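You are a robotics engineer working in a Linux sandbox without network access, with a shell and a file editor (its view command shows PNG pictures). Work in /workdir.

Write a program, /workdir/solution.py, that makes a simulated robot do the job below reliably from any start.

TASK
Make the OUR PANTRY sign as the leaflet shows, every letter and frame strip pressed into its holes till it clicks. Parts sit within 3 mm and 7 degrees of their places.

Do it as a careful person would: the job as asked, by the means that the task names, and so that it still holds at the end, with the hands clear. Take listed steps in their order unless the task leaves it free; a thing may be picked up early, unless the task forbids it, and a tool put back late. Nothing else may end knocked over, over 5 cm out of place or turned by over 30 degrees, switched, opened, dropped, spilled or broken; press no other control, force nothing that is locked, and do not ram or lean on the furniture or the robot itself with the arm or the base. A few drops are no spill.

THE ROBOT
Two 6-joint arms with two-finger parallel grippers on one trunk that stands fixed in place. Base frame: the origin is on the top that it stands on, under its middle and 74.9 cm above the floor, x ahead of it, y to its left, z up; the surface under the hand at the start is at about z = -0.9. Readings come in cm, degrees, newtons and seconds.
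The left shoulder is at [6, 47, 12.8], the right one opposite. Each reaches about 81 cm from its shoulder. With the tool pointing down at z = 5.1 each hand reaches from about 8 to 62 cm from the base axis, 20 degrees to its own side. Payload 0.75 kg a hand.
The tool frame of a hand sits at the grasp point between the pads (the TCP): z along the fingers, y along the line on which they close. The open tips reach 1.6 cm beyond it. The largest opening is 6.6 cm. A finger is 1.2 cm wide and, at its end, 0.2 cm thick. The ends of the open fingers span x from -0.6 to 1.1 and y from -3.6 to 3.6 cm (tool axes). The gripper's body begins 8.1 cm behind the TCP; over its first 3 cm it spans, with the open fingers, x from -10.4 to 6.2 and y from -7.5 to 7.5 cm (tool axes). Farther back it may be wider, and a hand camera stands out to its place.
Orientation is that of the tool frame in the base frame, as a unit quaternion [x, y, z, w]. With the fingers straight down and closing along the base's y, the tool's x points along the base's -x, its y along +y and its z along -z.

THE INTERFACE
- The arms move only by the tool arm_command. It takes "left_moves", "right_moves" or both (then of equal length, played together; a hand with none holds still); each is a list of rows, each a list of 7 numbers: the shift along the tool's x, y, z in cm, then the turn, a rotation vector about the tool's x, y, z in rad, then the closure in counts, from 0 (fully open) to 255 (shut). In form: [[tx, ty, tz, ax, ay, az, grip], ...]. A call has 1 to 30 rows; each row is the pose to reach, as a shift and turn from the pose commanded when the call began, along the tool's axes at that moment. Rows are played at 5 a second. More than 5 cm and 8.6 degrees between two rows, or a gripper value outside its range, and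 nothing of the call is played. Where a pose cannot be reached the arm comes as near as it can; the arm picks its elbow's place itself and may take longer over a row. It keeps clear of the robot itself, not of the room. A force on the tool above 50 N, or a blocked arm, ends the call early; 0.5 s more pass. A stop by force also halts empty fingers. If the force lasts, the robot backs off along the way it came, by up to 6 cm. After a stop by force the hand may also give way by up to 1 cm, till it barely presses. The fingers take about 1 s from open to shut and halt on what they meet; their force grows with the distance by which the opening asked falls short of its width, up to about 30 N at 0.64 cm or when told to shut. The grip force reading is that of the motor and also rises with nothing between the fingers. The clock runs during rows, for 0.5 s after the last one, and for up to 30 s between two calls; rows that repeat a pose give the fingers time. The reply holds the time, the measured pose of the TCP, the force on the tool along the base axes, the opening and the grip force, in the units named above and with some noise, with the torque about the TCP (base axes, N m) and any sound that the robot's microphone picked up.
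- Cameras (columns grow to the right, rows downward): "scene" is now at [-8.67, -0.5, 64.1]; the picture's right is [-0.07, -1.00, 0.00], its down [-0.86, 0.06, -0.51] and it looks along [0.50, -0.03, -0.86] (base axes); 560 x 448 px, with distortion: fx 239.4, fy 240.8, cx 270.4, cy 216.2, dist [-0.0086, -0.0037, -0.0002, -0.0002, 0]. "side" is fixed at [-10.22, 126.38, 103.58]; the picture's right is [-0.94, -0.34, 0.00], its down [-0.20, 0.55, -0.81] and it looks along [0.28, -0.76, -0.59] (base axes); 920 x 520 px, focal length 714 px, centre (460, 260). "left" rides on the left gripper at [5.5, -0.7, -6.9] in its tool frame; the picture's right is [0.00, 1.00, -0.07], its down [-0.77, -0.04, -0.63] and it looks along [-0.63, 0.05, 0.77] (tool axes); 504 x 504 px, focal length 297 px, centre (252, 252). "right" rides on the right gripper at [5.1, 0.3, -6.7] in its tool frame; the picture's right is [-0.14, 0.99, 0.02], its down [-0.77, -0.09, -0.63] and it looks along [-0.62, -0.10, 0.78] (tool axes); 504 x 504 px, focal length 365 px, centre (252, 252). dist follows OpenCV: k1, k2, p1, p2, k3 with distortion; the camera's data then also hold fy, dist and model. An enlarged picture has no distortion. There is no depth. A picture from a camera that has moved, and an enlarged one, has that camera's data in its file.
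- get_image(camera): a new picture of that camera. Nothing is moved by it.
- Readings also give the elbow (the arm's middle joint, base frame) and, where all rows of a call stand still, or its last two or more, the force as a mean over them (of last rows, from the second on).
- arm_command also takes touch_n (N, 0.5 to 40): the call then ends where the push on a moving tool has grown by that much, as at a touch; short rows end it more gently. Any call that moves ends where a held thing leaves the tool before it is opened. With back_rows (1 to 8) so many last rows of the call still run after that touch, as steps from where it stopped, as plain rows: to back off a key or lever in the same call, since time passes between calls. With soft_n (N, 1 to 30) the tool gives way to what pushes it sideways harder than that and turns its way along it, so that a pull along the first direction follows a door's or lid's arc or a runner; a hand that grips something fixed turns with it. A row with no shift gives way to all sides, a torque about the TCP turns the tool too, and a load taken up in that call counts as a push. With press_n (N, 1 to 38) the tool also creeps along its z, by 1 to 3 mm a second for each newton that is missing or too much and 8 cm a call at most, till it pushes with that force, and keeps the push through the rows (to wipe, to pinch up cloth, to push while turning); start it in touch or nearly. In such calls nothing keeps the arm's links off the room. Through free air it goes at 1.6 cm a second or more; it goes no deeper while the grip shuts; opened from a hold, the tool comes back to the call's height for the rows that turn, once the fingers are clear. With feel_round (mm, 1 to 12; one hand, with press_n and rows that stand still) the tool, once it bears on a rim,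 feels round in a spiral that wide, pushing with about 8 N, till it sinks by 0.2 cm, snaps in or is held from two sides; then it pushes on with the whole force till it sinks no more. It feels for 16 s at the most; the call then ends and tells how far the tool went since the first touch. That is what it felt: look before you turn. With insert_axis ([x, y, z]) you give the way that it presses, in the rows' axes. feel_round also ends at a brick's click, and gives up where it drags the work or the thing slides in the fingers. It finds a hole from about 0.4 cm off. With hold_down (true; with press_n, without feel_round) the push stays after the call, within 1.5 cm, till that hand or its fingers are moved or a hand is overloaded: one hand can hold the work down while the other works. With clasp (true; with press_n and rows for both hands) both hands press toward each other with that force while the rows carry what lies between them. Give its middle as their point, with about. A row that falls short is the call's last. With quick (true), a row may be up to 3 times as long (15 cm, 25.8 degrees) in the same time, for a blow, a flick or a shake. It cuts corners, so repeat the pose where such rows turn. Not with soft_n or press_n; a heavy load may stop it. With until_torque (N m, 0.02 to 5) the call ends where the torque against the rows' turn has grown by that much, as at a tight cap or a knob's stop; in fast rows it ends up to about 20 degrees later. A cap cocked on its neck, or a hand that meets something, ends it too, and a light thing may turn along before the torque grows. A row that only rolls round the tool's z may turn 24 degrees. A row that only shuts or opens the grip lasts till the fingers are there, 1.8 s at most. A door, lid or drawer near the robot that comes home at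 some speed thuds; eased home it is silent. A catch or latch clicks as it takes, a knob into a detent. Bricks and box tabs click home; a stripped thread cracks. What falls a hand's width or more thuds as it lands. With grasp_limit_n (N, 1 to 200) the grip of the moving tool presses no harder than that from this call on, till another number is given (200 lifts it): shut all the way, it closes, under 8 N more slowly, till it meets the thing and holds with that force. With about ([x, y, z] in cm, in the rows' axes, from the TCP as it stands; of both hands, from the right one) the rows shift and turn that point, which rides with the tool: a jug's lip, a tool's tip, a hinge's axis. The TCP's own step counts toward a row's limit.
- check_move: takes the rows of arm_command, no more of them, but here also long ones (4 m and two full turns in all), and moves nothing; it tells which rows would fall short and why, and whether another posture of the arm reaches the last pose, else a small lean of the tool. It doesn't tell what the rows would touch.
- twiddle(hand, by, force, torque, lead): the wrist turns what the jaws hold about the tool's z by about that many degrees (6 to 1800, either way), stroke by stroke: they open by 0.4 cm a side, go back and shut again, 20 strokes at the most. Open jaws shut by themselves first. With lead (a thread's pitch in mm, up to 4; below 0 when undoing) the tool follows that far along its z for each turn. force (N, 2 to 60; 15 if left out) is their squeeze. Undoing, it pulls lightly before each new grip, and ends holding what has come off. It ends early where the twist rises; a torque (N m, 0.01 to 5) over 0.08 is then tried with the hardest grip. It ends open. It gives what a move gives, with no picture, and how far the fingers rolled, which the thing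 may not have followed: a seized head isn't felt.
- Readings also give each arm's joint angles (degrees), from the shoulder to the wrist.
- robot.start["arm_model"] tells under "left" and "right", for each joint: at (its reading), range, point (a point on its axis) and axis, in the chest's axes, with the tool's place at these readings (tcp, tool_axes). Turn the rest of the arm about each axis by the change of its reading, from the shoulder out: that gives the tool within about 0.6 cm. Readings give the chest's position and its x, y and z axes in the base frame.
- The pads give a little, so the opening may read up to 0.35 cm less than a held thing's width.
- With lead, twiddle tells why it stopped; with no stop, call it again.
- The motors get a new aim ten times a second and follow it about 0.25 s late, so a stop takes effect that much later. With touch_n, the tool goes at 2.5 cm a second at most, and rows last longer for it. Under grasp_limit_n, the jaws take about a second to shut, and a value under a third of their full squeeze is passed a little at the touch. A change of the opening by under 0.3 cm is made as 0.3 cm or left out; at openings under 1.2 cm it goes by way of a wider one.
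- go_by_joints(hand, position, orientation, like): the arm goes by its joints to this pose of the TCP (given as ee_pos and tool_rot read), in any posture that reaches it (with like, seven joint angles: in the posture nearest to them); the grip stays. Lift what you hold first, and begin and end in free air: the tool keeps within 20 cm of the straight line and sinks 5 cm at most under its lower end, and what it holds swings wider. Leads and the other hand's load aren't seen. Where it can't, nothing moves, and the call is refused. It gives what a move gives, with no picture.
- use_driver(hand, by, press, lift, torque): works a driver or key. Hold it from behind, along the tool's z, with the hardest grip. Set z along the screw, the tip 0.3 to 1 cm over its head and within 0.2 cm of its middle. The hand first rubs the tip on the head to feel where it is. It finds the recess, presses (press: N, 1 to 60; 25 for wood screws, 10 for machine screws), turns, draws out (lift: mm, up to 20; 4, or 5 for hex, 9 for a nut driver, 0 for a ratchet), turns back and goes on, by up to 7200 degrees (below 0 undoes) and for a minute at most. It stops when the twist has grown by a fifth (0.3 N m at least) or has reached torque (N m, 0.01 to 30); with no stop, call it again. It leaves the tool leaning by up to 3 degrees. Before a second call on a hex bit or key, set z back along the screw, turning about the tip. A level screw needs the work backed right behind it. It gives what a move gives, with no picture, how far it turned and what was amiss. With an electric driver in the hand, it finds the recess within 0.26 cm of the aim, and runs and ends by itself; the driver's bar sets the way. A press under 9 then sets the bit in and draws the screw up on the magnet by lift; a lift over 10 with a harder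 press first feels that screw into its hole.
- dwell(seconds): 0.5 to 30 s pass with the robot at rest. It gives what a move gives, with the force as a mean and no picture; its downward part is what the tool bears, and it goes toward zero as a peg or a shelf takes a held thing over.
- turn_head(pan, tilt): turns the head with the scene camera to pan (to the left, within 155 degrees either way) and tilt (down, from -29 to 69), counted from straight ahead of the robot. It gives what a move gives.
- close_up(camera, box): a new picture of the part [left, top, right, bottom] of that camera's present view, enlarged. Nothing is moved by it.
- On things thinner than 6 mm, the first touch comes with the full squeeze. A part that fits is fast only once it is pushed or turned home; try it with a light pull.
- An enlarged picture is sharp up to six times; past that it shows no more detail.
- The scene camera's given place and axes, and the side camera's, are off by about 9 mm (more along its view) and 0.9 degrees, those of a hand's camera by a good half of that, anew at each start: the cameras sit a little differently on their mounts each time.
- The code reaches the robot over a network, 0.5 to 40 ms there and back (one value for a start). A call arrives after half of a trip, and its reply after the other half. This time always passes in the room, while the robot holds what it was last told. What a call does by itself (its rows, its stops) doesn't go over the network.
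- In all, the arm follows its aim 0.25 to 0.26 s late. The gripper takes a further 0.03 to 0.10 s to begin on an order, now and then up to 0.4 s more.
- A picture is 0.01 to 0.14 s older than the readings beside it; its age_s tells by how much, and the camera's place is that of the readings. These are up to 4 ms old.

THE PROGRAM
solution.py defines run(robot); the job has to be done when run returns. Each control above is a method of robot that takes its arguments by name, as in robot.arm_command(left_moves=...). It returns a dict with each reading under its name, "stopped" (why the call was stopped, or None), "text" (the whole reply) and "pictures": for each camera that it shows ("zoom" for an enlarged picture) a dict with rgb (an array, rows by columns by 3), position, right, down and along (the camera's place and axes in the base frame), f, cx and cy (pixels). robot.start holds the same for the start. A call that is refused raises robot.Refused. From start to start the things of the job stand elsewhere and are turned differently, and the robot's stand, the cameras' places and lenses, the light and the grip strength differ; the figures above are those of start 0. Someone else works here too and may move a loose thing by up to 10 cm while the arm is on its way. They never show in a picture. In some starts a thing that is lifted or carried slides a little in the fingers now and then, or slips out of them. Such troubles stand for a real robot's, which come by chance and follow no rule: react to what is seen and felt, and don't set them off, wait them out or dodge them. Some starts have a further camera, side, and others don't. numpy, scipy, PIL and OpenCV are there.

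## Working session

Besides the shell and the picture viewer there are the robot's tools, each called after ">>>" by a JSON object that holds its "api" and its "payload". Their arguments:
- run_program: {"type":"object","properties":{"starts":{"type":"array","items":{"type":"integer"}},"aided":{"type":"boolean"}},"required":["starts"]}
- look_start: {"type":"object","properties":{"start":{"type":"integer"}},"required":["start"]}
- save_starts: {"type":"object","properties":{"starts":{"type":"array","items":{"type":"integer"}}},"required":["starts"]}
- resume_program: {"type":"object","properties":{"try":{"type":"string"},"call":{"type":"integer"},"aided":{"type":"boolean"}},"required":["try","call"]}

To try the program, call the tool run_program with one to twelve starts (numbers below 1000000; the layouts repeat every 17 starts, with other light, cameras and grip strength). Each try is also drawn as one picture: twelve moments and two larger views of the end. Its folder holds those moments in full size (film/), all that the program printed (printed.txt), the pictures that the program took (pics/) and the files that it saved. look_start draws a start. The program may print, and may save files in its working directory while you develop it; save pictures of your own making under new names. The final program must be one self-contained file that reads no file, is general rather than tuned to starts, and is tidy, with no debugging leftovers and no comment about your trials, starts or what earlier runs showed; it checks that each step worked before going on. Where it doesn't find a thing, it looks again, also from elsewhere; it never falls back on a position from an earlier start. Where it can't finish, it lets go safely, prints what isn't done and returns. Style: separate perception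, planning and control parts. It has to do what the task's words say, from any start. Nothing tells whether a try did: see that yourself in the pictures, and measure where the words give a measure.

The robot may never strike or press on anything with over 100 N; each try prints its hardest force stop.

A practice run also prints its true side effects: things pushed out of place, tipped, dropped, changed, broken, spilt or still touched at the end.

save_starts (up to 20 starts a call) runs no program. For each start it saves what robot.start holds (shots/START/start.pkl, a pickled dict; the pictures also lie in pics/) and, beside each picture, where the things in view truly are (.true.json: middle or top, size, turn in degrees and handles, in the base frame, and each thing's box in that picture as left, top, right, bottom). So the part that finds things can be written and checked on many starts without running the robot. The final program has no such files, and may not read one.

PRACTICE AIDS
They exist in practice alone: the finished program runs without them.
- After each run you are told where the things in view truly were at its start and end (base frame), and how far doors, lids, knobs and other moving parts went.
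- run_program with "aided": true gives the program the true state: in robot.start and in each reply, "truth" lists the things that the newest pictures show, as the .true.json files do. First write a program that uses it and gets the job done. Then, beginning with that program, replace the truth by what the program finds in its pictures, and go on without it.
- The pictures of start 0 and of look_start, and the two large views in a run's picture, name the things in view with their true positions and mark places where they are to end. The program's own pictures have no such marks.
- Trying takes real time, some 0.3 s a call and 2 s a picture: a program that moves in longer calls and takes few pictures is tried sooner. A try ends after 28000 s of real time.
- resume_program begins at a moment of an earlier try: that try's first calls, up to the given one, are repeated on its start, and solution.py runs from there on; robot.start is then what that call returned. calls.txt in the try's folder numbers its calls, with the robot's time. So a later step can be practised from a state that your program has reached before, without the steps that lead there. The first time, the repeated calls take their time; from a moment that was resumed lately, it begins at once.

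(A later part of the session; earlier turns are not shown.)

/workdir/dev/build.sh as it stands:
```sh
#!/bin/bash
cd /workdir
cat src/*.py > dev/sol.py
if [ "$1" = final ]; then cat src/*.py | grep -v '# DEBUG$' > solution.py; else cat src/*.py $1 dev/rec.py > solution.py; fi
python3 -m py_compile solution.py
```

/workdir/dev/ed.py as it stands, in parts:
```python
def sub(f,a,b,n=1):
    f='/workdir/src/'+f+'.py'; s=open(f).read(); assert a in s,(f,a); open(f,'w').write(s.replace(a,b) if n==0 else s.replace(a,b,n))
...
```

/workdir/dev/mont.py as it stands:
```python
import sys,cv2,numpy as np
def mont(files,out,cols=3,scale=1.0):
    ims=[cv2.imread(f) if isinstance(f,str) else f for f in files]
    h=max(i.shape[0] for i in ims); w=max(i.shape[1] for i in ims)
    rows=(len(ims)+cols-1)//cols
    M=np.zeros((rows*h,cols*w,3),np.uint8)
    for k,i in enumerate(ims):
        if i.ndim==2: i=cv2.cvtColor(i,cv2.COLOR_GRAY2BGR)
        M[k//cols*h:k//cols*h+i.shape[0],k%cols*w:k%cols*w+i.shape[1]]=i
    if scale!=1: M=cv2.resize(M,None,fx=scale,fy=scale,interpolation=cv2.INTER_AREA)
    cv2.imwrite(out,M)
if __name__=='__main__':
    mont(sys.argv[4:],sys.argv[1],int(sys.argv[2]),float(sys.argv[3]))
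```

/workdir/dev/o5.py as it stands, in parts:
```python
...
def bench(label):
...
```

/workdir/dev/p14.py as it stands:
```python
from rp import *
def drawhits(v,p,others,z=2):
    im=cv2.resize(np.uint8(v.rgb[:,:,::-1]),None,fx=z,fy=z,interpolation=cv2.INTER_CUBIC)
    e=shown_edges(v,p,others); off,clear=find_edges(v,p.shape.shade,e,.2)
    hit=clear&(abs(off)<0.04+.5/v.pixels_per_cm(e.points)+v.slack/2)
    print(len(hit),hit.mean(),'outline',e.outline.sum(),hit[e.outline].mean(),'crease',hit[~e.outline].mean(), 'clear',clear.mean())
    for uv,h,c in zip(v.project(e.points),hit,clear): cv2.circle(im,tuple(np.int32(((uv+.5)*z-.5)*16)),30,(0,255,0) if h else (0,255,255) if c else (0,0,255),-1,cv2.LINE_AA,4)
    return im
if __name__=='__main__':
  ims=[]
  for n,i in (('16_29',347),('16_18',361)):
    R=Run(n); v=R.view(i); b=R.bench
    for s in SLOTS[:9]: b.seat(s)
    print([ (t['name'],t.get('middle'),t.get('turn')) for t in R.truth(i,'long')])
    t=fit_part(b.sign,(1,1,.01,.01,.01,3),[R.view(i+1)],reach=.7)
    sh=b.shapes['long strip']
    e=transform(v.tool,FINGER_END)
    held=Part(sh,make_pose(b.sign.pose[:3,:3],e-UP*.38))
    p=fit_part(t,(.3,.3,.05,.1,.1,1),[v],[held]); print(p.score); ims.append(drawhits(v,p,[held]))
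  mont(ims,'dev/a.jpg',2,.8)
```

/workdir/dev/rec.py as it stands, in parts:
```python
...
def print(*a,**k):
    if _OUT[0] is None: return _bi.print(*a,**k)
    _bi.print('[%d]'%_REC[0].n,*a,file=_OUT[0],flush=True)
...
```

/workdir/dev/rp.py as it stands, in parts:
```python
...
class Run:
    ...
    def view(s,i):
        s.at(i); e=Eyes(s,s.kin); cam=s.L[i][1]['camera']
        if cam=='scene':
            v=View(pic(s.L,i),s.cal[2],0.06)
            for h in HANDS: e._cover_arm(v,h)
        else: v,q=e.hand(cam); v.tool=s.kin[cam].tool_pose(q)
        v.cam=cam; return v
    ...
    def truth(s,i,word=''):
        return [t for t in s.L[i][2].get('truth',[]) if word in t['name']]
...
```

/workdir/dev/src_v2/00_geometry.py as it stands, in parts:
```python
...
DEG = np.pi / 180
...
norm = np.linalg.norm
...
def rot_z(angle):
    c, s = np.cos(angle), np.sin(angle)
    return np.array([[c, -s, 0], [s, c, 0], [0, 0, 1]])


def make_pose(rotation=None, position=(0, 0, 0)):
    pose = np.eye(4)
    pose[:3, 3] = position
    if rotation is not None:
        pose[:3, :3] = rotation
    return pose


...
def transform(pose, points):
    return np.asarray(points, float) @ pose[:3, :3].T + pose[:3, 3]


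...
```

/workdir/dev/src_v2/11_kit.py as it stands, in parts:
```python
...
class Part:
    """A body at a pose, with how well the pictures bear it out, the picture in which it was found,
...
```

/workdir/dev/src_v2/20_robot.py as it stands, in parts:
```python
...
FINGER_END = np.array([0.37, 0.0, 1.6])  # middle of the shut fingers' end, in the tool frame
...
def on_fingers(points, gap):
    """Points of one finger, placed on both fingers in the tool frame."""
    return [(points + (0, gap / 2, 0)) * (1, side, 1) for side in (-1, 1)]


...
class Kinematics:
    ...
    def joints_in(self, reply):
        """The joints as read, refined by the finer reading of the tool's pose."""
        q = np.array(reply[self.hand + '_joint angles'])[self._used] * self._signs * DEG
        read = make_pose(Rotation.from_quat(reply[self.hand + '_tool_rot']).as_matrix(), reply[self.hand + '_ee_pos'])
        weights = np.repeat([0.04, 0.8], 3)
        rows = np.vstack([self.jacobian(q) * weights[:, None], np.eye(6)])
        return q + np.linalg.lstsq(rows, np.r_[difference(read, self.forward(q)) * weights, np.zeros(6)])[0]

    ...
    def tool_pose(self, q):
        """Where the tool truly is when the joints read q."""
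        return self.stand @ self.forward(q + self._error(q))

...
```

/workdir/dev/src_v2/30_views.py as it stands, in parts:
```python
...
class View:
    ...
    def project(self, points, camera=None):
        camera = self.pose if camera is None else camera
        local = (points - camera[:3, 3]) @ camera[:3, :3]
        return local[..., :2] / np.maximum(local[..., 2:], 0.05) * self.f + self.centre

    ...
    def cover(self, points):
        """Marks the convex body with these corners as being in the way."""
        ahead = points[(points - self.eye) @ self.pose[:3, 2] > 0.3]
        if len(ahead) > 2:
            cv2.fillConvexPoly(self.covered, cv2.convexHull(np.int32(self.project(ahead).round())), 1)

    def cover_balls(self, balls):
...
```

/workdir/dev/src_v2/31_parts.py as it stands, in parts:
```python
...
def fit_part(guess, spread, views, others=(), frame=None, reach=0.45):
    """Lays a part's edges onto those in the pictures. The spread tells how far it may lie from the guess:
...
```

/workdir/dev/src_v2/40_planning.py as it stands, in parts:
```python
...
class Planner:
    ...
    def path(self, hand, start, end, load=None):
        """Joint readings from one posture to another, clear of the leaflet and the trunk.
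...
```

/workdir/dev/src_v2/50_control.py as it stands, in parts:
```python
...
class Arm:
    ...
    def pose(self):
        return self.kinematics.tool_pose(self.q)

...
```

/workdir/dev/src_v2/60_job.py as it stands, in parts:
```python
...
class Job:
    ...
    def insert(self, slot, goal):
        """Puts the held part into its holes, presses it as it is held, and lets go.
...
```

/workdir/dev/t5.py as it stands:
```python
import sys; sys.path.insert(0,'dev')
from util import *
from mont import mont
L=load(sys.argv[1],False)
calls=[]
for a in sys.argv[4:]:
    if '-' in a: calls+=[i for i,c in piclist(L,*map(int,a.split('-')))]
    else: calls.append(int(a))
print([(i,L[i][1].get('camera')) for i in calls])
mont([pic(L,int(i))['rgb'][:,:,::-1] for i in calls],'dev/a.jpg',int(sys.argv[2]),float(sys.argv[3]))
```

```bash
cd /workdir && cat dev/ed.py && python3 - <<'E'
import sys; sys.path.insert(0,'dev')
from ed import *
sub('30_views','''        ahead = points[(points - self.eye) @ self.pose[:3, 2] > 0.3]
        if len(ahead) > 2:
            cv2.fillConvexPoly(self.covered, cv2.convexHull(np.int32(self.project(ahead).round())), 1)
''','''        depths = (points - self.eye) @ self.pose[:3, 2:3] - 0.3
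        ahead = depths[:, 0] > 0
        if ahead.any():
            shares = depths[ahead, None] / (depths[ahead, None] - depths[~ahead])
            cuts = points[ahead, None] + shares * (points[~ahead] - points[ahead, None])
            pixels = self.project(np.vstack([points[ahead], *cuts]))
            cv2.fillConvexPoly(self.covered, cv2.convexHull(np.int32(pixels.round())), 1)
''')
E
dev/build.sh; python3 dev/p14.py; cat dev/lg.sh; W=170 dev/lg.sh 016_start23 325 480 | grep -v 'stops so far' | head -70
```

```text
def sub(f,a,b,n=1):
    f='/workdir/src/'+f+'.py'; s=open(f).read(); assert a in s,(f,a); open(f,'w').write(s.replace(a,b) if n==0 else s.replace(a,b,n))
def cut(f,a,b,new):
    f='/workdir/src/'+f+'.py'; s=open(f).read(); i=s.index(a); j=s.index(b,i) if b else len(s); open(f,'w').write(s[:i]+new+s[j:])
[('long frame strip', None, None), ('long frame strip', None, None)]
0.9357798165137615
109 0.9357798165137615 outline 85 0.9294117647058824 crease 0.9583333333333334 clear 0.9541284403669725
[('long frame strip', None, None), ('long frame strip', None, None)]
0.717391304347826
138 0.717391304347826 outline 97 0.6082474226804123 crease 0.975609756097561 clear 0.8840579710144928
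#!/bin/bash
# lg.sh run_folder from to [pattern]
awk -F'[][]' -v a=$2 -v b=$3 '($2+0>=a&&$2+0<=b)' /workdir/runs/$1/log.txt | grep -- "${4:-.}" | sed 's/np.float[0-9]*//g; s/  */ /g' | cut -c1-${W:-130}
[325] press 7.0 [-0.05 0.02 -0.12] [3.18 3.68 8.74]
[326] press 14.0 [-0.05 0.01 -0.13] [-2.49 -2.7 13.91]
[327] press 21.0 [-0.05 0.02 -0.13] [ 1.65 1.68 20.7 ]
[328] press 28.0 [-0.05 0.03 -0.13] [-1.96 -2.65 20.29]
[329] press 35.0 [-0.15 -0.09 -0.15] [ 9.38 10.54 22.5 ]
[330] press 42.0 [-0.2 -0.13 -0.15] [-3.78 -5.16 28.54]
[331] press 49.0 [-0.2 -0.12 -0.16] [ 0.3 0.7 33.83]
[332] press 54.080714406335005 [-0.2 -0.12 -0.18] [-1.42 -2.49 37.97]
[333] press 57.080714406335005 [-0.21 -0.12 -0.17] [ 1.72 1.66 41.37]
[334] press 60.080714406335005 [-0.2 -0.12 -0.17] [-2.34 -3.43 41.96]
[339] seated left 1.6 0.0 0.78 [-0.31 0.22 0.18 0.63 2.56 0.51]
[341] home 0.25 [-0.09 -0.05 -0.14]
[343] press 7.0 [-0.06 0.03 -0.17] [-2.51 2.58 9.41]
[344] press 14.0 [-0.04 0.03 -0.18] [ 0.87 -1.67 9.54]
[345] press 21.0 [-0.04 0.01 -0.18] [ 0. -0.05 12.85]
[346] press 28.0 [-0.14 0.14 -0.18] [ 4.39 -4.96 15.04]
[347] press 35.0 [-0.13 0.12 -0.19] [-4.72 5.36 26.29]
[348] press 42.0 [-0.14 0.12 -0.2 ] [-5.12 5.67 30.26]
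[349] press 48.39526594266983 [-0.14 0.12 -0.2 ] [ 2.61 -2.59 32.11]
[350] press 54.23534406785868 [-0.14 0.12 -0.2 ] [ 4.24 -4.44 34. ]
[351] press 58.96042583360935 [-0.14 0.12 -0.2 ] [ 5.65 -6.46 36.81]
[352] press 62.06181345068557 [-0.15 0.11 -0.2 ] [ 1.33 -1.59 39.33]
[353] press 65.06181345068558 [-0.15 0.11 -0.2 ] [ 1.96 -2.28 44.89]
[358] seated right 1.6 0.0 1.0 [-0.39 -0.04 0.18 -0.78 1.6 0.21]
[360] home 0.25 [0.03 0.01 0.21]
[362] press 7.0 [-0.01 0.01 -0.17] [-2.65 -2.65 10.4 ]
[363] press 14.0 [-0.01 0.01 -0.17] [ 3.93 4.18 13.2 ]
[364] press 21.0 [-0. 0.03 -0.17] [-0.94 -1.44 16.64]
[365] press 28.0 [-0.13 -0.13 -0.18] [ 7.85 7.16 16.16]
[366] press 35.0 [-0.18 -0.14 -0.2 ] [ 0.22 -0.06 34. ]
[367] press 39.99961765135855 [-0.19 -0.14 -0.2 ] [-2.63 -2.4 35.79]
[368] press 44.01628509034528 [-0.21 -0.14 -0.2 ] [-2.06 -1.49 36.78]
[369] press 47.582402563867035 [-0.21 -0.14 -0.2 ] [ 0.32 0.73 37.7 ]
[370] press 50.728190169815676 [-0.22 -0.13 -0.2 ] [ 1.76 1.71 39.12]
[371] press 53.728190169815676 [-0.22 -0.13 -0.2 ] [-1.72 -2.04 39.85]
[372] press 56.728190169815676 [-0.21 -0.12 -0.2 ] [ 0.52 0.28 40.37]
[373] press 59.728190169815676 [-0.22 -0.12 -0.2 ] [ 2.54 2.35 44.43]
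[375] Setback: the long strip does not click
[378] ===== ('long strip', 0, 9.2, 0) 590.2
[380] sign 0.8679525222551929 [-0. -0.01 0. 0. -0. -0. ]
[382] seated right 1.7 0.0 0.97 [-0.54 -0.07 0.17 0.27 1.81 0.42]
[384] home 0.25 [-0.01 0.07 0.27]
[386] press 7.0 [-0.08 -0.04 -0.21] [-1.7 -2.1 9.64]
[387] press 14.0 [-0.09 -0.03 -0.21] [-2.94 -3.55 13.96]
[388] press 21.0 [-0.09 -0.03 -0.23] [-2. -2.08 19.85]
[389] press 28.0 [-0.1 -0.04 -0.23] [ 6.93 8.45 21.21]
[390] press 35.0 [-0.14 -0.06 -0.25] [-2.41 -2.91 25.83]
[391] press 42.0 [-0.16 -0.07 -0.25] [-1.3 -2.57 28.41]
[392] press 49.0 [-0.16 -0.06 -0.25] [ 2.86 2.48 33.48]
[393] press 54.15333564173608 [-0.17 -0.07 -0.26] [ 6.5 7.8 42.28]
[397] sign 0.865727002967359 [-0. -0. 0. 0. -0. -0.]
[399] seated left 0.6 0.0 0.87 [-0.61 0.04 -0.02 0.31 0.24 0.24]
[399] Setback: the long strip is not in its holes
[401] ===== ('long strip', 0, 9.2, 0) 629.7
[403] sign 0.8926380368098159 [-0. -0. 0. 0. -0. 0.]
[405] spare long strip [ 25.37 -41.11 1.54] 0.64 [0.73 0.98 1.15] False
[405] spare long strip [ 40.85 -44.63 1.52] 0.61 [0.75 1.07 1.04] True
[405] spare long strip [ 42.82 -36.89 1.55] 0.53 [0.72 1.08 1.06] True
[405] stock l[ 34.1 -39. ]1.00 l[45. -2.1]0.86 s[ 33.2 -42.9]1.00 s[ 35. -35.1]1.00
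[410] pegs [((1.0), (0.0)), ((0.01), (0.02)), ((-1.0), (0.05)), ((-0.01), (0.04))]
[410] sides long strip 0.96 [ 34.1 -39. -0.01] [ 0. -0.01 1. ] 0.93
[412] pegs [((1.0), (0.0)), ((-0.09), (0.08)), ((-1.0), (0.08)), ((0.09), (0.0))]
[412] sides long strip 0.89 [45.02 -2.12 -0.08] [0. 0.09 1. ] 0.88
[412] route insert left 1.4 1.5173096734677531 [-0.5 0. -0.87]
[415] hover 0.94 [-0.01 0.89 0.01 0.01 -0.01 0. ]
[415] route insert left 1.4 1.5173096734677531 [-0.5 0. -0.87]
[417] hover 0.93 [-0.01 0.19 0.02 -0.04 -0.01 -0.04]
[419] home 0.25 [-0.1 -0.02 0.3 -0.1 -0.02 0.3 ]
[423] grasp [-0.11 -0.04 0. ] [-0.13 -0. -0.17] 0.6 0.08269032653224695 [-2.57 1.82 2.32]
[427] sign 0.93 [-0.01 0.01 0. -0. 0. 0. ] 0.58 [-0. -0. 0. 0.09 0. -0.08]
```

```bash
cd /workdir && W=170 dev/lg.sh 016_start23 265 325 | grep -v 'stops so far' | head -60; grep -n -i 'long' runs/016_start23/printed.txt | head -5; grep -n 'get_image\|close_up' runs/016_start23/calls.txt | awk -F: '$1>270 && $1<345' | cut -c1-100
```

```text
[270] pegs [((1.0), (0.0)), ((0.01), (0.03)), ((-1.0), (0.05)), ((-0.01), (0.04))]
[270] sides long strip 0.94 [ 34.1 -39. -0.01] [ 0. -0.01 1. ] 0.93
[275] pegs [((0.99), (0.0)), ((0.13), (0.16)), ((-0.99), (0.03)), ((-0.13), (0.18))]
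[275] sides long strip 0.84 [ 28.66 -27.02 -0.08] [-0.04 -0.96 -0.27] 0.42
[275] route hand over right 13.1 1.7069733826512221 [-0.26 0.97 -0. ]
[277] hover 0.7 [ 0.13 0.08 0.01 -0.01 -0.03 -0.02]
[279] home 0.25 [-0.05 0.01 0.25 -0.05 0.01 0.24]
[283] grasp [-0.06 -0.01 0.09] [-0.06 -0.01 0.09] 0.6 -0.25697338265122216 [0.13 0.25 0.4 ]
[290] offered 0.74 [0. 0.04 0.14 7.6 0.41 0.26]
[292] home 0.25 [-0.15 0.19 0.06 -0.14 0.19 0.05]
[296] grasp [-0.05 -0.04 0.05] [-0.02 -0.02 0. ] 0.8 0.13269032653224677 [-1.38 4.97 0.86]
[304] sign 0.93 [-0.02 0.04 0. 0. 0. 0.04] 0.93 [-0.05 -0.02 0. -0.01 0.1 -0.01]
[304] load 0.88 [-0.08 -0.03 -0.04 0.19 -0.25 -0.25]
[306] home 0.25 [ 0.07 -0.01 0.26 -0.02 -0.02 0.35]
[307] down 0.7 [0.06 0.06 0.7 0.18 0.07 0.66] [-0.5 1.4 0.7]
[308] down 0.45 [0.09 0.09 0.46 0.06 0.08 0.39] [-1. 1.4 1. ]
[309] down 0.2 [ 0.07 0.12 0.19 -0.04 0.11 0.06] [-0.3 1.8 1.7]
[310] down -0.1 [0.09 0.03 0.01 0.11 0.03 0.05] [ 0.6 -0.1 1.8]
[311] press 7.0 [ 0.01 -0.01 -0.01] [-0.32 0.61 10.63]
[312] press 14.0 [-0.01 -0.03 -0.02] [-2.12 2.89 14.72]
[313] press 21.0 [-0.02 -0.03 -0.03] [ 0.61 -0.48 18.17]
[314] press 26.906714015274787 [-0.02 -0.03 -0.04] [ 4.48 -5.59 20.33]
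[315] press 31.12910528235077 [-0.03 -0.01 -0.1 ] [ 5.82 -6.64 26.59]
[321] seated right 1.7 0.0 0.92 [-0.16 -0.02 0.19 0.03 1.68 0.51]
[323] home 0.25 [-0.05 0.01 0.16]
[325] press 7.0 [-0.05 0.02 -0.12] [3.18 3.68 8.74]
272:272 418.5 s get_image
275:275 424.6 s get_image
277:277 435.4 s get_image
289:289 457.6 s get_image
290:290 457.6 s get_image
303:303 483.6 s get_image
304:304 483.6 s close_up
321:321 510.0 s get_image
339:339 537.7 s get_image
```

```bash
cd /workdir && for d in runs/016_*; do echo $d $(awk '/=====/{k=substr($0,index($0,"(")+2,1)} /grasp/{n=split($0,a,"]"); split(a[4],b," "); printf "%s%.2f ",k,b[2]}' $d/log.txt); done; python3 dev/t5.py 16_23 3 1 272 275 277; python3 - <<'E'
import sys; sys.path.insert(0,'dev')
from rp import *
R=Run('16_23')
for t in R.truth(0): print(t)
E
```

```text
runs/016_start17 U-0.13 R-0.10 O-0.17 A-0.09 N-0.07 P-0.03 R-0.20 T-0.06 Y-0.12 l-0.09 l-0.09 s-0.12 s-0.12
runs/016_start18 U-0.15 R-0.08 O-0.21 A-0.09 N-0.14 P-0.18 R-0.21 T-0.12 Y-0.08 Y-0.08 l-0.08 l-0.08 l-0.08 l-1.71
runs/016_start19 U-0.14 R-0.08 O-0.17 A-0.14 N-0.08 P-0.18 R-0.08 T-0.07 Y-0.07 Y-0.14 l-0.11 l-0.11 s-0.11 s-0.11
runs/016_start21 U-0.13 R-0.04 O-0.18 A-0.13 N-0.12 P-0.16 R-0.04 T-0.08 Y-0.05 l-0.10 l-0.10 s-0.10 s-0.10 s-0.10
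runs/016_start22 U-0.13 R-0.07 O-0.19 A-0.16 N-0.07 P-0.07 R-0.23 T-0.11 Y-0.13 l-0.09 l-0.09 s-0.13 s-0.13 s-0.13
runs/016_start23 U-0.11 R-0.08 O-0.17 A-0.14 N-0.09 P-0.16 R-0.10 T-0.09 Y-0.08 l-0.26 l0.13 l0.08 l0.08 l-0.12 s-0.12 s-0.12
runs/016_start24 U-0.13 R-0.11 O-0.20 O-0.18 A-0.10 N-0.12 P-0.18 P-0.15 R-0.20 T-0.11 Y-0.14 l-0.06 l-0.06 l-0.06 l-0.06 s-0.09 s-0.09
runs/016_start26 U-0.14 R-0.11 O-0.18 A-0.11 N-0.10 P-0.19 R-0.23 T-0.09 Y-0.13 l-0.12 l-0.10 s-0.12 s-0.12 s-0.12
runs/016_start27 U-0.14 R-0.23 R-0.08 O-0.18 O-0.18 A-0.13 N-0.17 P-0.18 P-0.18 R-0.23 T-0.15 Y-0.15 l-0.11 l-0.11 s-0.11 s-0.12 s-0.11
runs/016_start28 U-0.13 R-0.07 O-0.18 A-0.13 N-0.11 P-0.17 R-0.07 T-0.06 Y-0.10
runs/016_start29 U-0.13 R-0.14 O-0.23 O-0.21 A-0.14 N-0.18 P-0.06 R-0.22 T-0.09 Y-0.16 l-0.12 l-0.12 l-0.12
runs/016_start33 U-0.15 R-0.07 O-0.17 A-0.10 N-0.13 P-0.19 R-0.24 T-0.11 T-0.08 Y-0.13 Y-0.16 l-0.10 l-0.10 s-0.10 s-0.10
[(272, 'right'), (275, 'right'), (277, 'right')]
{'name': 'sign board', 'centre': [37.3, -3.0, 0.0], 'size': [31.8, 19.0, 1.2], 'yaw': -84.0, 'tilt': 0, 'foot_top_z': [-0.6, 0.6]}
{'name': 'o-shaped letter', 'centre': [34.0, 24.7, 1.0], 'size': [3.9, 4.4, 2.1], 'yaw': 101.0, 'tilt': 0, 'foot_top_z': [-0.1, 2.0]}
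{'name': 'u-shaped letter', 'centre': [25.7, 28.5, 1.0], 'size': [3.9, 4.4, 2.1], 'yaw': -79.0, 'tilt': 0, 'foot_top_z': [-0.1, 2.0]}
{'name': 'r-shaped letter', 'centre': [41.3, 26.1, 1.0], 'size': [3.9, 4.4, 2.1], 'yaw': -79.0, 'tilt': 0, 'foot_top_z': [-0.1, 2.0]}
{'name': 'p-shaped letter', 'centre': [33.0, 30.0, 1.0], 'size': [3.7, 4.4, 2.1], 'yaw': -79.0, 'tilt': 0, 'foot_top_z': [-0.1, 2.0]}
{'name': 'a-shaped letter', 'centre': [27.8, 18.1, 1.0], 'size': [3.9, 4.5, 2.1], 'yaw': -79.0, 'tilt': 0, 'foot_top_z': [-0.1, 2.0]}
{'name': 'n-shaped letter', 'centre': [40.2, 31.4, 1.0], 'size': [3.7, 4.4, 2.1], 'yaw': 101.0, 'tilt': 0, 'foot_top_z': [-0.1, 2.0]}
{'name': 't-shaped letter', 'centre': [35.1, 19.6, 1.0], 'size': [3.9, 4.4, 2.1], 'yaw': -79.0, 'tilt': 0, 'foot_top_z': [-0.1, 2.0]}
{'name': 'r-shaped letter', 'centre': [26.8, 23.3, 1.0], 'size': [3.9, 4.4, 2.1], 'yaw': -79.0, 'tilt': 0, 'foot_top_z': [-0.1, 2.0]}
{'name': 'y-shaped letter', 'centre': [42.3, 21.0, 1.0], 'size': [3.9, 4.4, 2.1], 'yaw': -79.0, 'tilt': 0, 'foot_top_z': [-0.1, 2.0]}
{'name': 'long frame strip', 'centre': [29.1, -27.1, 1.1], 'size': [31.8, 1.5, 2.5], 'yaw': -176.0, 'tilt': 9, 'foot_top_z': [-0.9, 3.2]}
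{'name': 'long frame strip', 'centre': [34.5, -39.0, 1.2], 'size': [31.8, 1.5, 2.5], 'yaw': 168.0, 'tilt': 0, 'foot_top_z': [-0.1, 2.4]}
{'name': 'short frame strip', 'centre': [35.4, -35.1, 1.2], 'size': [1.5, 15.8, 2.5], 'yaw': 78.0, 'tilt': 0, 'foot_top_z': [-0.1, 2.4]}
{'name': 'short frame strip', 'centre': [33.7, -42.9, 1.2], 'size': [1.5, 15.8, 2.5], 'yaw': 78.0, 'tilt': 0, 'foot_top_z': [-0.1, 2.4]}
{'name': 'letter board', 'centre': [34.0, 24.7, 0.0], 'size': [17.5, 22.3, 1.3], 'yaw': -79.0, 'tilt': 0, 'foot_top_z': [-0.6, 0.7]}
{'name': 'pantry sign leaflet', 'centre': [59.9, 1.2, 12.6], 'size': [42.0, 19.3, 26.5], 'yaw': -91.0, 'tilt': 0, 'foot_top_z': [-0.6, 25.9]}
```

View /workdir/dev/a.jpg

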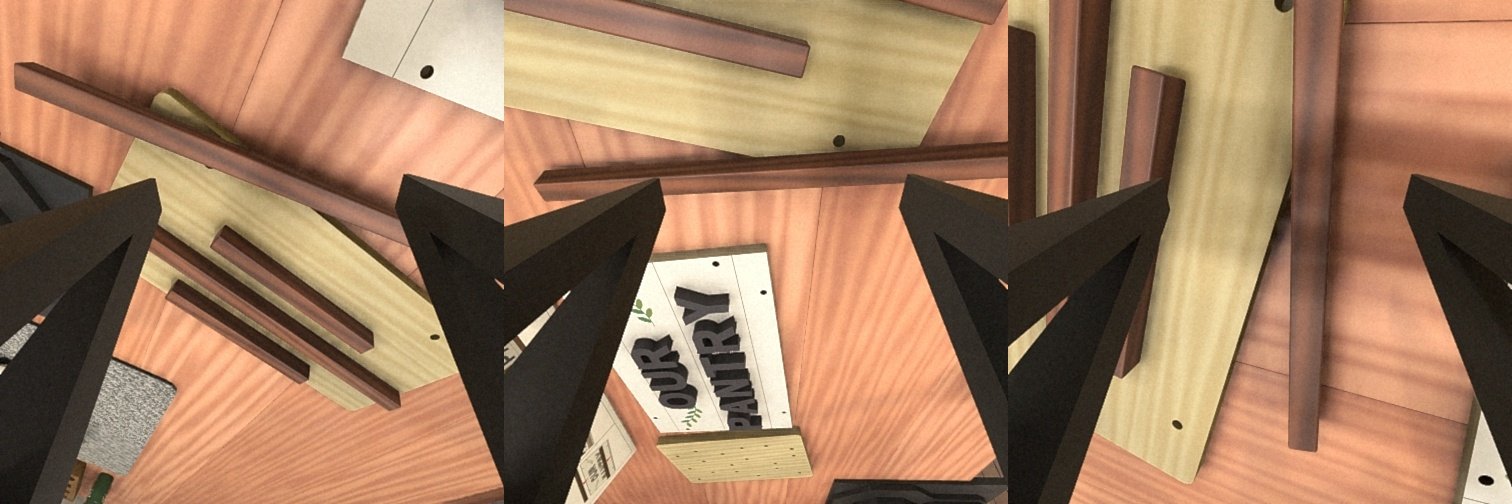

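```bash
cd /workdir && grep -h 'pegs \[' runs/01[1-6]_*/log.txt | sed 's/np.float[0-9]*//g; s/[()]//g' | awk -F'pegs' '{print $2}' | tr -d '[],' | awk '{m=0; for(i=2;i<=8;i+=2) if($(i-1)<0.7 && $i>m) m=$i; if(m>0.07) print}' | sort | uniq -c; W=170 dev/lg.sh 016_start28 268 330 | grep -v 'stops so far\|spare' | head -60;  grep -n 'get_image\|close_up' runs/016_start28/calls.txt | awk -F: '$1>275 && $1<325' | cut -c1-100 | awk '{printf "%s ",$1}'
```

```text
      1  0.45 0.15 -0.89 0.07 -0.45 0.04 0.89 0.0
      1  0.91 0.0 -0.42 0.06 -0.91 0.1 0.42 0.0
      1  0.92 0.0 -0.39 0.08 -0.92 0.07 0.39 0.0
      1  0.99 0.0 -0.1 0.06 -0.99 0.08 0.1 0.0
      1  0.99 0.0 0.13 0.16 -0.99 0.03 -0.13 0.18
      1  1.0 0.0 -0.0 0.06 -1.0 0.08 0.0 0.04
      1  1.0 0.0 -0.0 0.07 -1.0 0.08 0.0 0.04
      1  1.0 0.0 -0.0 0.08 -1.0 0.04 0.0 0.03
      1  1.0 0.0 -0.0 0.09 -1.0 0.07 0.0 0.04
      1  1.0 0.0 -0.0 0.1 -1.0 0.08 0.0 0.04
      1  1.0 0.0 -0.0 0.1 -1.0 0.08 0.0 0.06
      1  1.0 0.0 -0.0 0.11 -1.0 0.09 0.0 0.04
      1  1.0 0.0 -0.01 0.05 -1.0 0.09 0.01 0.03
      1  1.0 0.0 -0.01 0.09 -1.0 0.08 0.01 0.04
      1  1.0 0.0 -0.04 0.11 -1.0 0.09 0.04 0.0
      1  1.0 0.0 -0.09 0.08 -1.0 0.08 0.09 0.0
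      1  1.0 0.0 0.0 0.03 -1.0 0.08 -0.0 0.05
      1  1.0 0.0 0.0 0.1 -1.0 0.05 -0.0 0.04
      1  1.0 0.0 0.0 0.13 -1.0 0.07 -0.0 0.04
      1  1.0 0.0 0.01 0.03 -1.0 0.05 -0.01 0.08
      1  1.0 0.0 0.01 0.12 -1.0 0.07 -0.01 0.05
      1  1.0 0.0 0.01 0.14 -1.0 0.07 -0.01 0.05
      1  1.0 0.0 0.02 0.11 -1.0 0.05 -0.02 0.0
      1  1.0 0.0 0.03 0.05 -1.0 0.06 -0.03 0.74
      1  1.0 0.0 0.09 0.67 -1.0 0.05 -0.09 0.15
[269] sides Y 0.95 [41.08 18.39 0.05] [-0. 0. 1.] 0.95
[269] hover 0.92 [-0.01 -0. 0. -0.01 0. -0.03]
[271] home 0.25 [ 0. -0.01 0.24 0.01 -0.01 0.25]
[275] grasp [-0.04 -0.05 0.01] [-0.05 -0.01 -0.01] 0.6 -0.10021110844043513 [-0.83 1.08 3.8 ]
[278] !! ['stopped in row 17 (left hand): the held thing left the tool; the commanded pose is now the measured one'] stopped in row 17 (left hand): the held thing left th
[278] Setback: the left arm stopped: stopped in row 17 (left hand): the held thing left the tool; the commanded pose is now the measured one
[280] ===== ('Y', 11.75, -3.62, 0) 420.4
[284] sign 0.9308909242298085 [-0.04 0.08 0. -0. 0. -0. ]
[286] stock l[ 38.6 -40.7]1.00 l[ 38.3 -32.8]1.00 s[ 38.7 -44.6]1.00 s[ 37.9 -25.1]0.99 Y[42.6 -7.7]0.83
[286] route set down left 32.8 4.200211108440435 [-0.71 0. 0.71]
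[288] sides Y 0.81 [41.9 -7.52 0.39] [ 0.95 0.32 -0.01] 0.37
[288] hover 0.77 [-0. -0. 0. -0. 0. 0.28]
[288] route set down left 32.4 4.200211108440435 [-0.71 0. 0.71]
[291] hover 0.85 [ 0. -0.03 -0.01 -0.01 -0.06 0.05]
[293] home 0.25 [-0.01 -0.02 0.23 -0.03 -0. 0.24]
[296] Setback: the fingers met something on their way to the Y
[298] ===== ('Y', 11.75, -3.62, 0) 473.6
[301] sign 0.93255620316403 [-0. 0.01 0. 0. 0. 0. ]
[303] stock l[ 38.6 -40.7]1.00 l[ 38.3 -32.8]1.00 s[ 38.7 -44.6]1.00 s[ 37.9 -25.1]0.98 Y[42.6 -7.7]0.83
[303] route set down left 32.7 4.200211108440435 [-0.71 0. 0.71]
[305] sides Y 0.8 [41.89 -7.53 0.41] [ 0.95 0.32 -0.01] 0.39
[305] hover 0.75 [ 0. 0. 0. -0. 0. 0.1]
[305] route set down left 32.5 4.200211108440435 [-0.71 0. 0.71]
[307] hover 0.75 [-0.01 0. 0. 0. 0. 0.11]
[309] home 0.25 [-0.09 0. 0.08 -0.1 0.01 0.09]
[312] Setback: the fingers met something on their way to the Y
[314] ===== ('Y', 11.75, -3.62, 0) 521.8
[316] sign 0.9275603663613655 [ 0. -0.01 0. -0. 0. 0. ]
[318] stock l[ 38.6 -40.7]1.00 l[ 38.3 -32.8]1.00 s[ 38.7 -44.6]1.00 s[ 37.9 -25.1]0.99 Y[42.6 -7.7]0.85
[318] route set down left 34.2 4.200211108440435 [-0.71 0. 0.71]
[320] sides Y 0.79 [41.87 -7.52 0.4 ] [ 0.95 0.32 -0.01] 0.35
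[320] hover 0.75 [-0. 0. 0. -0. -0. 0.14]
[320] route set down left 33.9 4.200211108440435 [-0.71 0. 0.71]
[323] hover 0.83 [ 0.02 -0.03 -0.01 -0. -0.05 0.24]
[325] home 0.25 [0.06 0.01 0.27 0.1 0.01 0.31]
[327] Setback: the fingers met something on their way to the Y
[329] ===== ('Y', 11.75, -3.62, 0) 571.3
284:284 285:285 286:286 288:288 291:291 301:301 302:302 303:303 305:305 307:307 316:316 317:317 318:318 320:320 323:323 
```

```bash
cd /workdir && python3 dev/t5.py 16_28 3 1 284 288 291; python3 - <<'E'
import sys; sys.path.insert(0,'dev')
from rp import *
R=Run('16_28')
for i in (284,288,291,301,305): print(i,R.truth(i,'y-sh'))
print(R.truth(284,'sign b'), R.bench.sign.pose[:3,3])
for i in range(292,298):
    r=R.L[i][2]; T=R.kin['left'].tool_pose(R.kin['left'].joints_in(r)); print(i,np.array([transform(T,p) for p in on_fingers(FINGER_END,r['left_finger_gap'])]).round(2).ravel(),T[:3,2].round(2),r['left_force'])
E
```

```text
[(284, 'scene'), (288, 'left'), (291, 'left')]
284 [{'name': 'y-shaped letter', 'centre': [42.3, -7.6, 2.1], 'size': [3.8, 4.4, 2.0], 'yaw': -117.0, 'tilt': 90, 'foot_top_z': [-0.4, 4.6]}]
288 [{'name': 'y-shaped letter', 'centre': [42.3, -7.6, 2.1], 'size': [3.8, 4.4, 2.0], 'yaw': -117.0, 'tilt': 90, 'foot_top_z': [-0.4, 4.6]}]
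291 [{'name': 'y-shaped letter', 'centre': [42.3, -7.6, 2.1], 'size': [3.8, 4.4, 2.0], 'yaw': -117.0, 'tilt': 90, 'foot_top_z': [-0.4, 4.6]}]
301 [{'name': 'y-shaped letter', 'centre': [42.3, -7.6, 2.1], 'size': [3.8, 4.4, 2.0], 'yaw': -117.0, 'tilt': 90, 'foot_top_z': [-0.4, 4.6]}]
305 [{'name': 'y-shaped letter', 'centre': [42.3, -7.6, 2.1], 'size': [3.8, 4.4, 2.0], 'yaw': -117.0, 'tilt': 90, 'foot_top_z': [-0.4, 4.6]}]
[{'name': 'sign board', 'centre': [29.0, -6.3, 0.3], 'size': [31.3, 18.6, 1.2], 'yaw': -30.0, 'tilt': 0, 'foot_top_z': [-0.3, 1.0]}] [29.063 -6.696  0.96 ]
292 [42.9  -5.34  2.86 40.58 -9.91  4.57] [ 0.52 -0.52 -0.68] [0.7, -0.3, 2.2]
293 [ 42.95  -5.47   2.53  40.6  -10.01   4.26] [ 0.52 -0.53 -0.67] [-3.9, 4.8, 1.8]
294 [ 43.05  -5.48   1.49  40.71 -10.03   3.2 ] [ 0.52 -0.52 -0.67] [-0.8, -0.9, 4.6]
295 [ 42.94  -5.71   1.49  40.57 -10.2    3.2 ] [ 0.52 -0.53 -0.67] [-0.4, 1.3, 6.7]
296 [43.04 -5.35  3.43 40.71 -9.91  5.15] [ 0.52 -0.52 -0.68] [0.6, -1.7, -4.5]
297 [ 43.23  -5.14   3.46  40.6  -10.27   5.38] [ 0.52 -0.52 -0.68] [0.9, 0.1, -3.1]
```

View /workdir/dev/a.jpg

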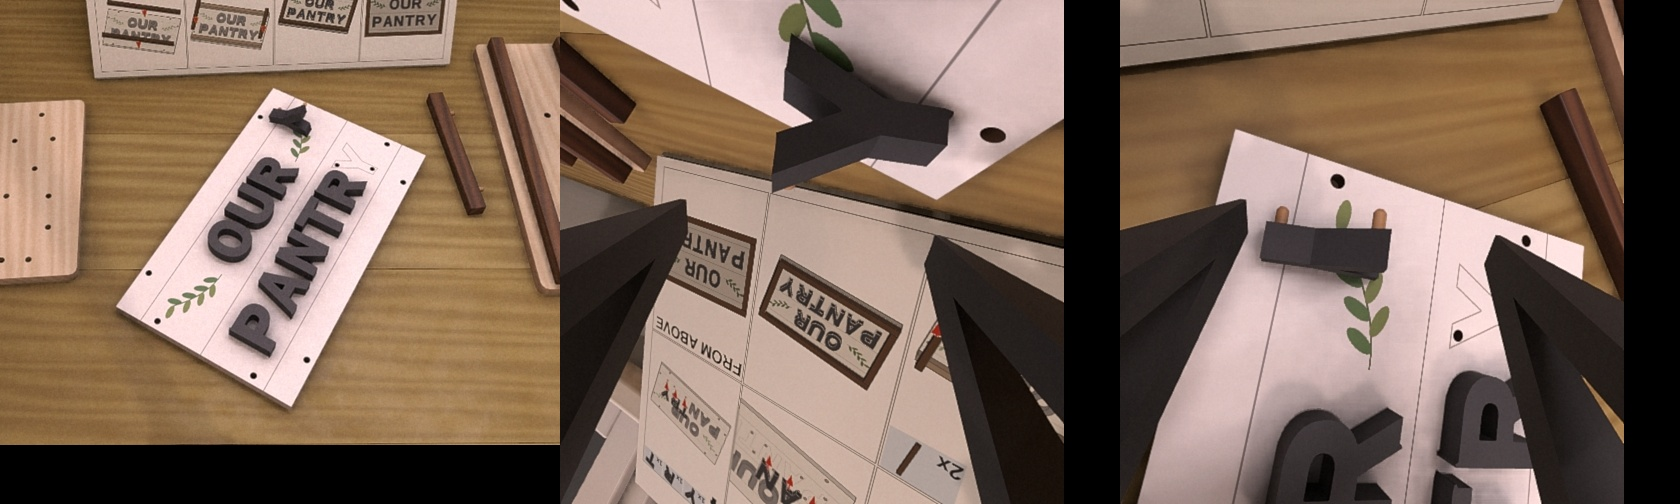

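```bash
cd /workdir && W=170 dev/lg.sh 016_start18 208 222 | grep -v spare; W=170 dev/lg.sh 016_start21 378 402 | grep -v spare; python3 - <<'E'
import sys; sys.path.insert(0,'dev')
from rp import *
import glob
for d in sorted(glob.glob('runs/016_*')):
    n='16_'+d.split('start')[1]; R=Run(n); last={}
    for i,l in enumerate(R.L):
        for t in l[2].get('truth',[]):
            if 'board' in t['name'] or 'leaflet' in t['name']:
                k=t['name']+str(t['size']); c=np.r_[t['centre'],t['yaw']/5]
                if k in last and norm(c-last[k])>.6: print(n,i,k,last[k],c)
                last[k]=c
R=Run('16_18'); print(R.truth(0,'t-sh'),R.truth(213,'t-sh'))
E
cat src/10_kitdata.py | grep -A22 LETTER_GRIPS | cut -c1-260
```

```text
[208] !! ['heard: snap'] None
[208] press 7.0 [-0.04 -0.02 -0.13] [-0.1 -0.88 9.21]
[211] ===== ('T', 2.3, -3.67, 0) 333.1
[211] route insert left 1.0 1.2624318830933687 [ 0. -0.26 -0.97]
[213] sides T 0.37 [31.84 20.65 0.08] [-0.01 0. 1. ] 0.37
[213] Setback: the T is not where it was
[214] ===== ('T', 2.3, -3.67, 0) 338.4
[216] sign 0.9118367346938776 [ 0.01 0. 0. -0. -0. -0. ]
[218] stock l[ 37.1 -37.5]1.00 l[ 36.6 -28.5]1.00 s[ 36.8 -33. ]1.00 s[ 37.4 -42. ]1.00 Y[40.3 20.7]0.98 T[31.9 20.7]0.95
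[218] route insert left 1.0 1.2624318830933687 [ 0. -0.26 -0.97]
[220] sides T 0.91 [31.84 20.67 0.04] [-0.01 0. 1. ] 0.91
[220] hover 0.85 [-0. -0. 0.01 0. 0.01 -0.03]
[222] home 0.25 [ 0. -0.08 0.36 0.01 -0.08 0.36]
[379] pegs [((1.0), (0.0)), ((-0.0), (0.11)), ((-1.0), (0.09)), ((0.0), (0.04))]
[379] sides short strip 1.0 [ 36.34 -32.22 -0.01] [0. 0. 1.] 1.0
[385] pegs [((1.0), (0.0)), ((0.01), (0.14)), ((-1.0), (0.07)), ((-0.01), (0.05))]
[385] sides short strip 0.53 [ 37.48 -41.2 -0.35] [ 0. 1. -0.05] 0.51
[385] Setback: the short strip is not where it was
[387] ===== ('short strip', -16, 0, 90) 576.8
[389] sign 0.9394338380513496 [ 0.02 0.02 0. 0. 0. -0. ]
[391] stock s[ 36.3 -32.2]1.00 s[ 37.5 -41.1]1.00
[396] pegs [((1.0), (0.0)), ((-0.0), (0.06)), ((-1.0), (0.08)), ((0.0), (0.04))]
[396] sides short strip 1.0 [ 36.33 -32.23 -0.02] [0. 0. 1.] 1.0
[402] pegs [((1.0), (0.0)), ((0.0), (0.13)), ((-1.0), (0.07)), ((-0.0), (0.04))]
[402] sides short strip 0.52 [ 37.49 -41.21 -0.35] [ 0. 1. -0.05] 0.54
[402] Setback: the short strip is not where it was
[{'name': 't-shaped letter', 'centre': [31.9, 20.4, 1.0], 'size': [4.3, 5.0, 2.4], 'yaw': -89.0, 'tilt': 0, 'foot_top_z': [-0.2, 2.2]}] [{'name': 't-shaped letter', 'centre': [31.7, 20.7, 1.0], 'size': [4.3, 5.0, 2.4], 'yaw': -89.0, 'tilt': 0, 'foot_top_z': [-0.2, 2.2]}]
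LETTER_GRIPS = {
    'O': [(0, 0, 0, 4.18, 0), (0, 0, 90, 4.71, 0.2)],
    'U': [(0, 0.3, 0, 4.08, 0), (-1.44, 0.7, 0, 1.19, 1), (1.44, 0.7, 0, 1.19, 1)],
    'R': [(-0.12, 0.75, 0, 3.85, 0), (-1.45, 0, 90, 4.48, 0.5)],
    'P': [(0, 0.75, 0, 3.86, 0), (-1.3, 0, 90, 4.52, 0.5)],
    'A': [(-0.2, -1.68, 17.6, 3.89, 0), (0.2, -1.68, -17.6, 3.89, 0), (-0.77, 0, 90, 4.61, 0.4)],
    'N': [(0, 0.2, 0, 3.86, 0), (-1.35, 0, 90, 4.52, 0.5), (1.35, 0, 90, 4.52, 0.5)],
    'T': [(0, 0, 90, 4.63, 0), (0, -0.3, 0, 1.18, 0.2)],
    'Y': [(0, -1.45, 0, 1.1, 0), (-0.72, 0, 90, 4.51, 0.6)],
}
```

```bash
cd /workdir && cat > dev/p15.py <<'E'
from p14 import *
R=Run('16_18'); b=R.bench
p=Part(b.shapes['T'],make_pose(rot_z(-89*DEG),(31.84,20.67,b.holder_top)))
ims=[]
for i in (213,220):
    v=R.view(i); print(R.L[i][2]['pictures']['left'].get('age_s'), R.L[i-1][2]['t']); q=fit_part(p,(.3,.3,.05,.1,.1,2),[R.view(220)]); ims.append(drawhits(v,q,[]))
mont(ims,'dev/a.jpg',2,.7)
E
python3 dev/p15.py
```

```text
0.04 337.1
108 0.8240740740740741 outline 94 0.7978723404255319 crease 1.0 clear 0.8611111111111112
0.033 362.7
111 0.8468468468468469 outline 97 0.8247422680412371 crease 1.0 clear 0.8738738738738738
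```

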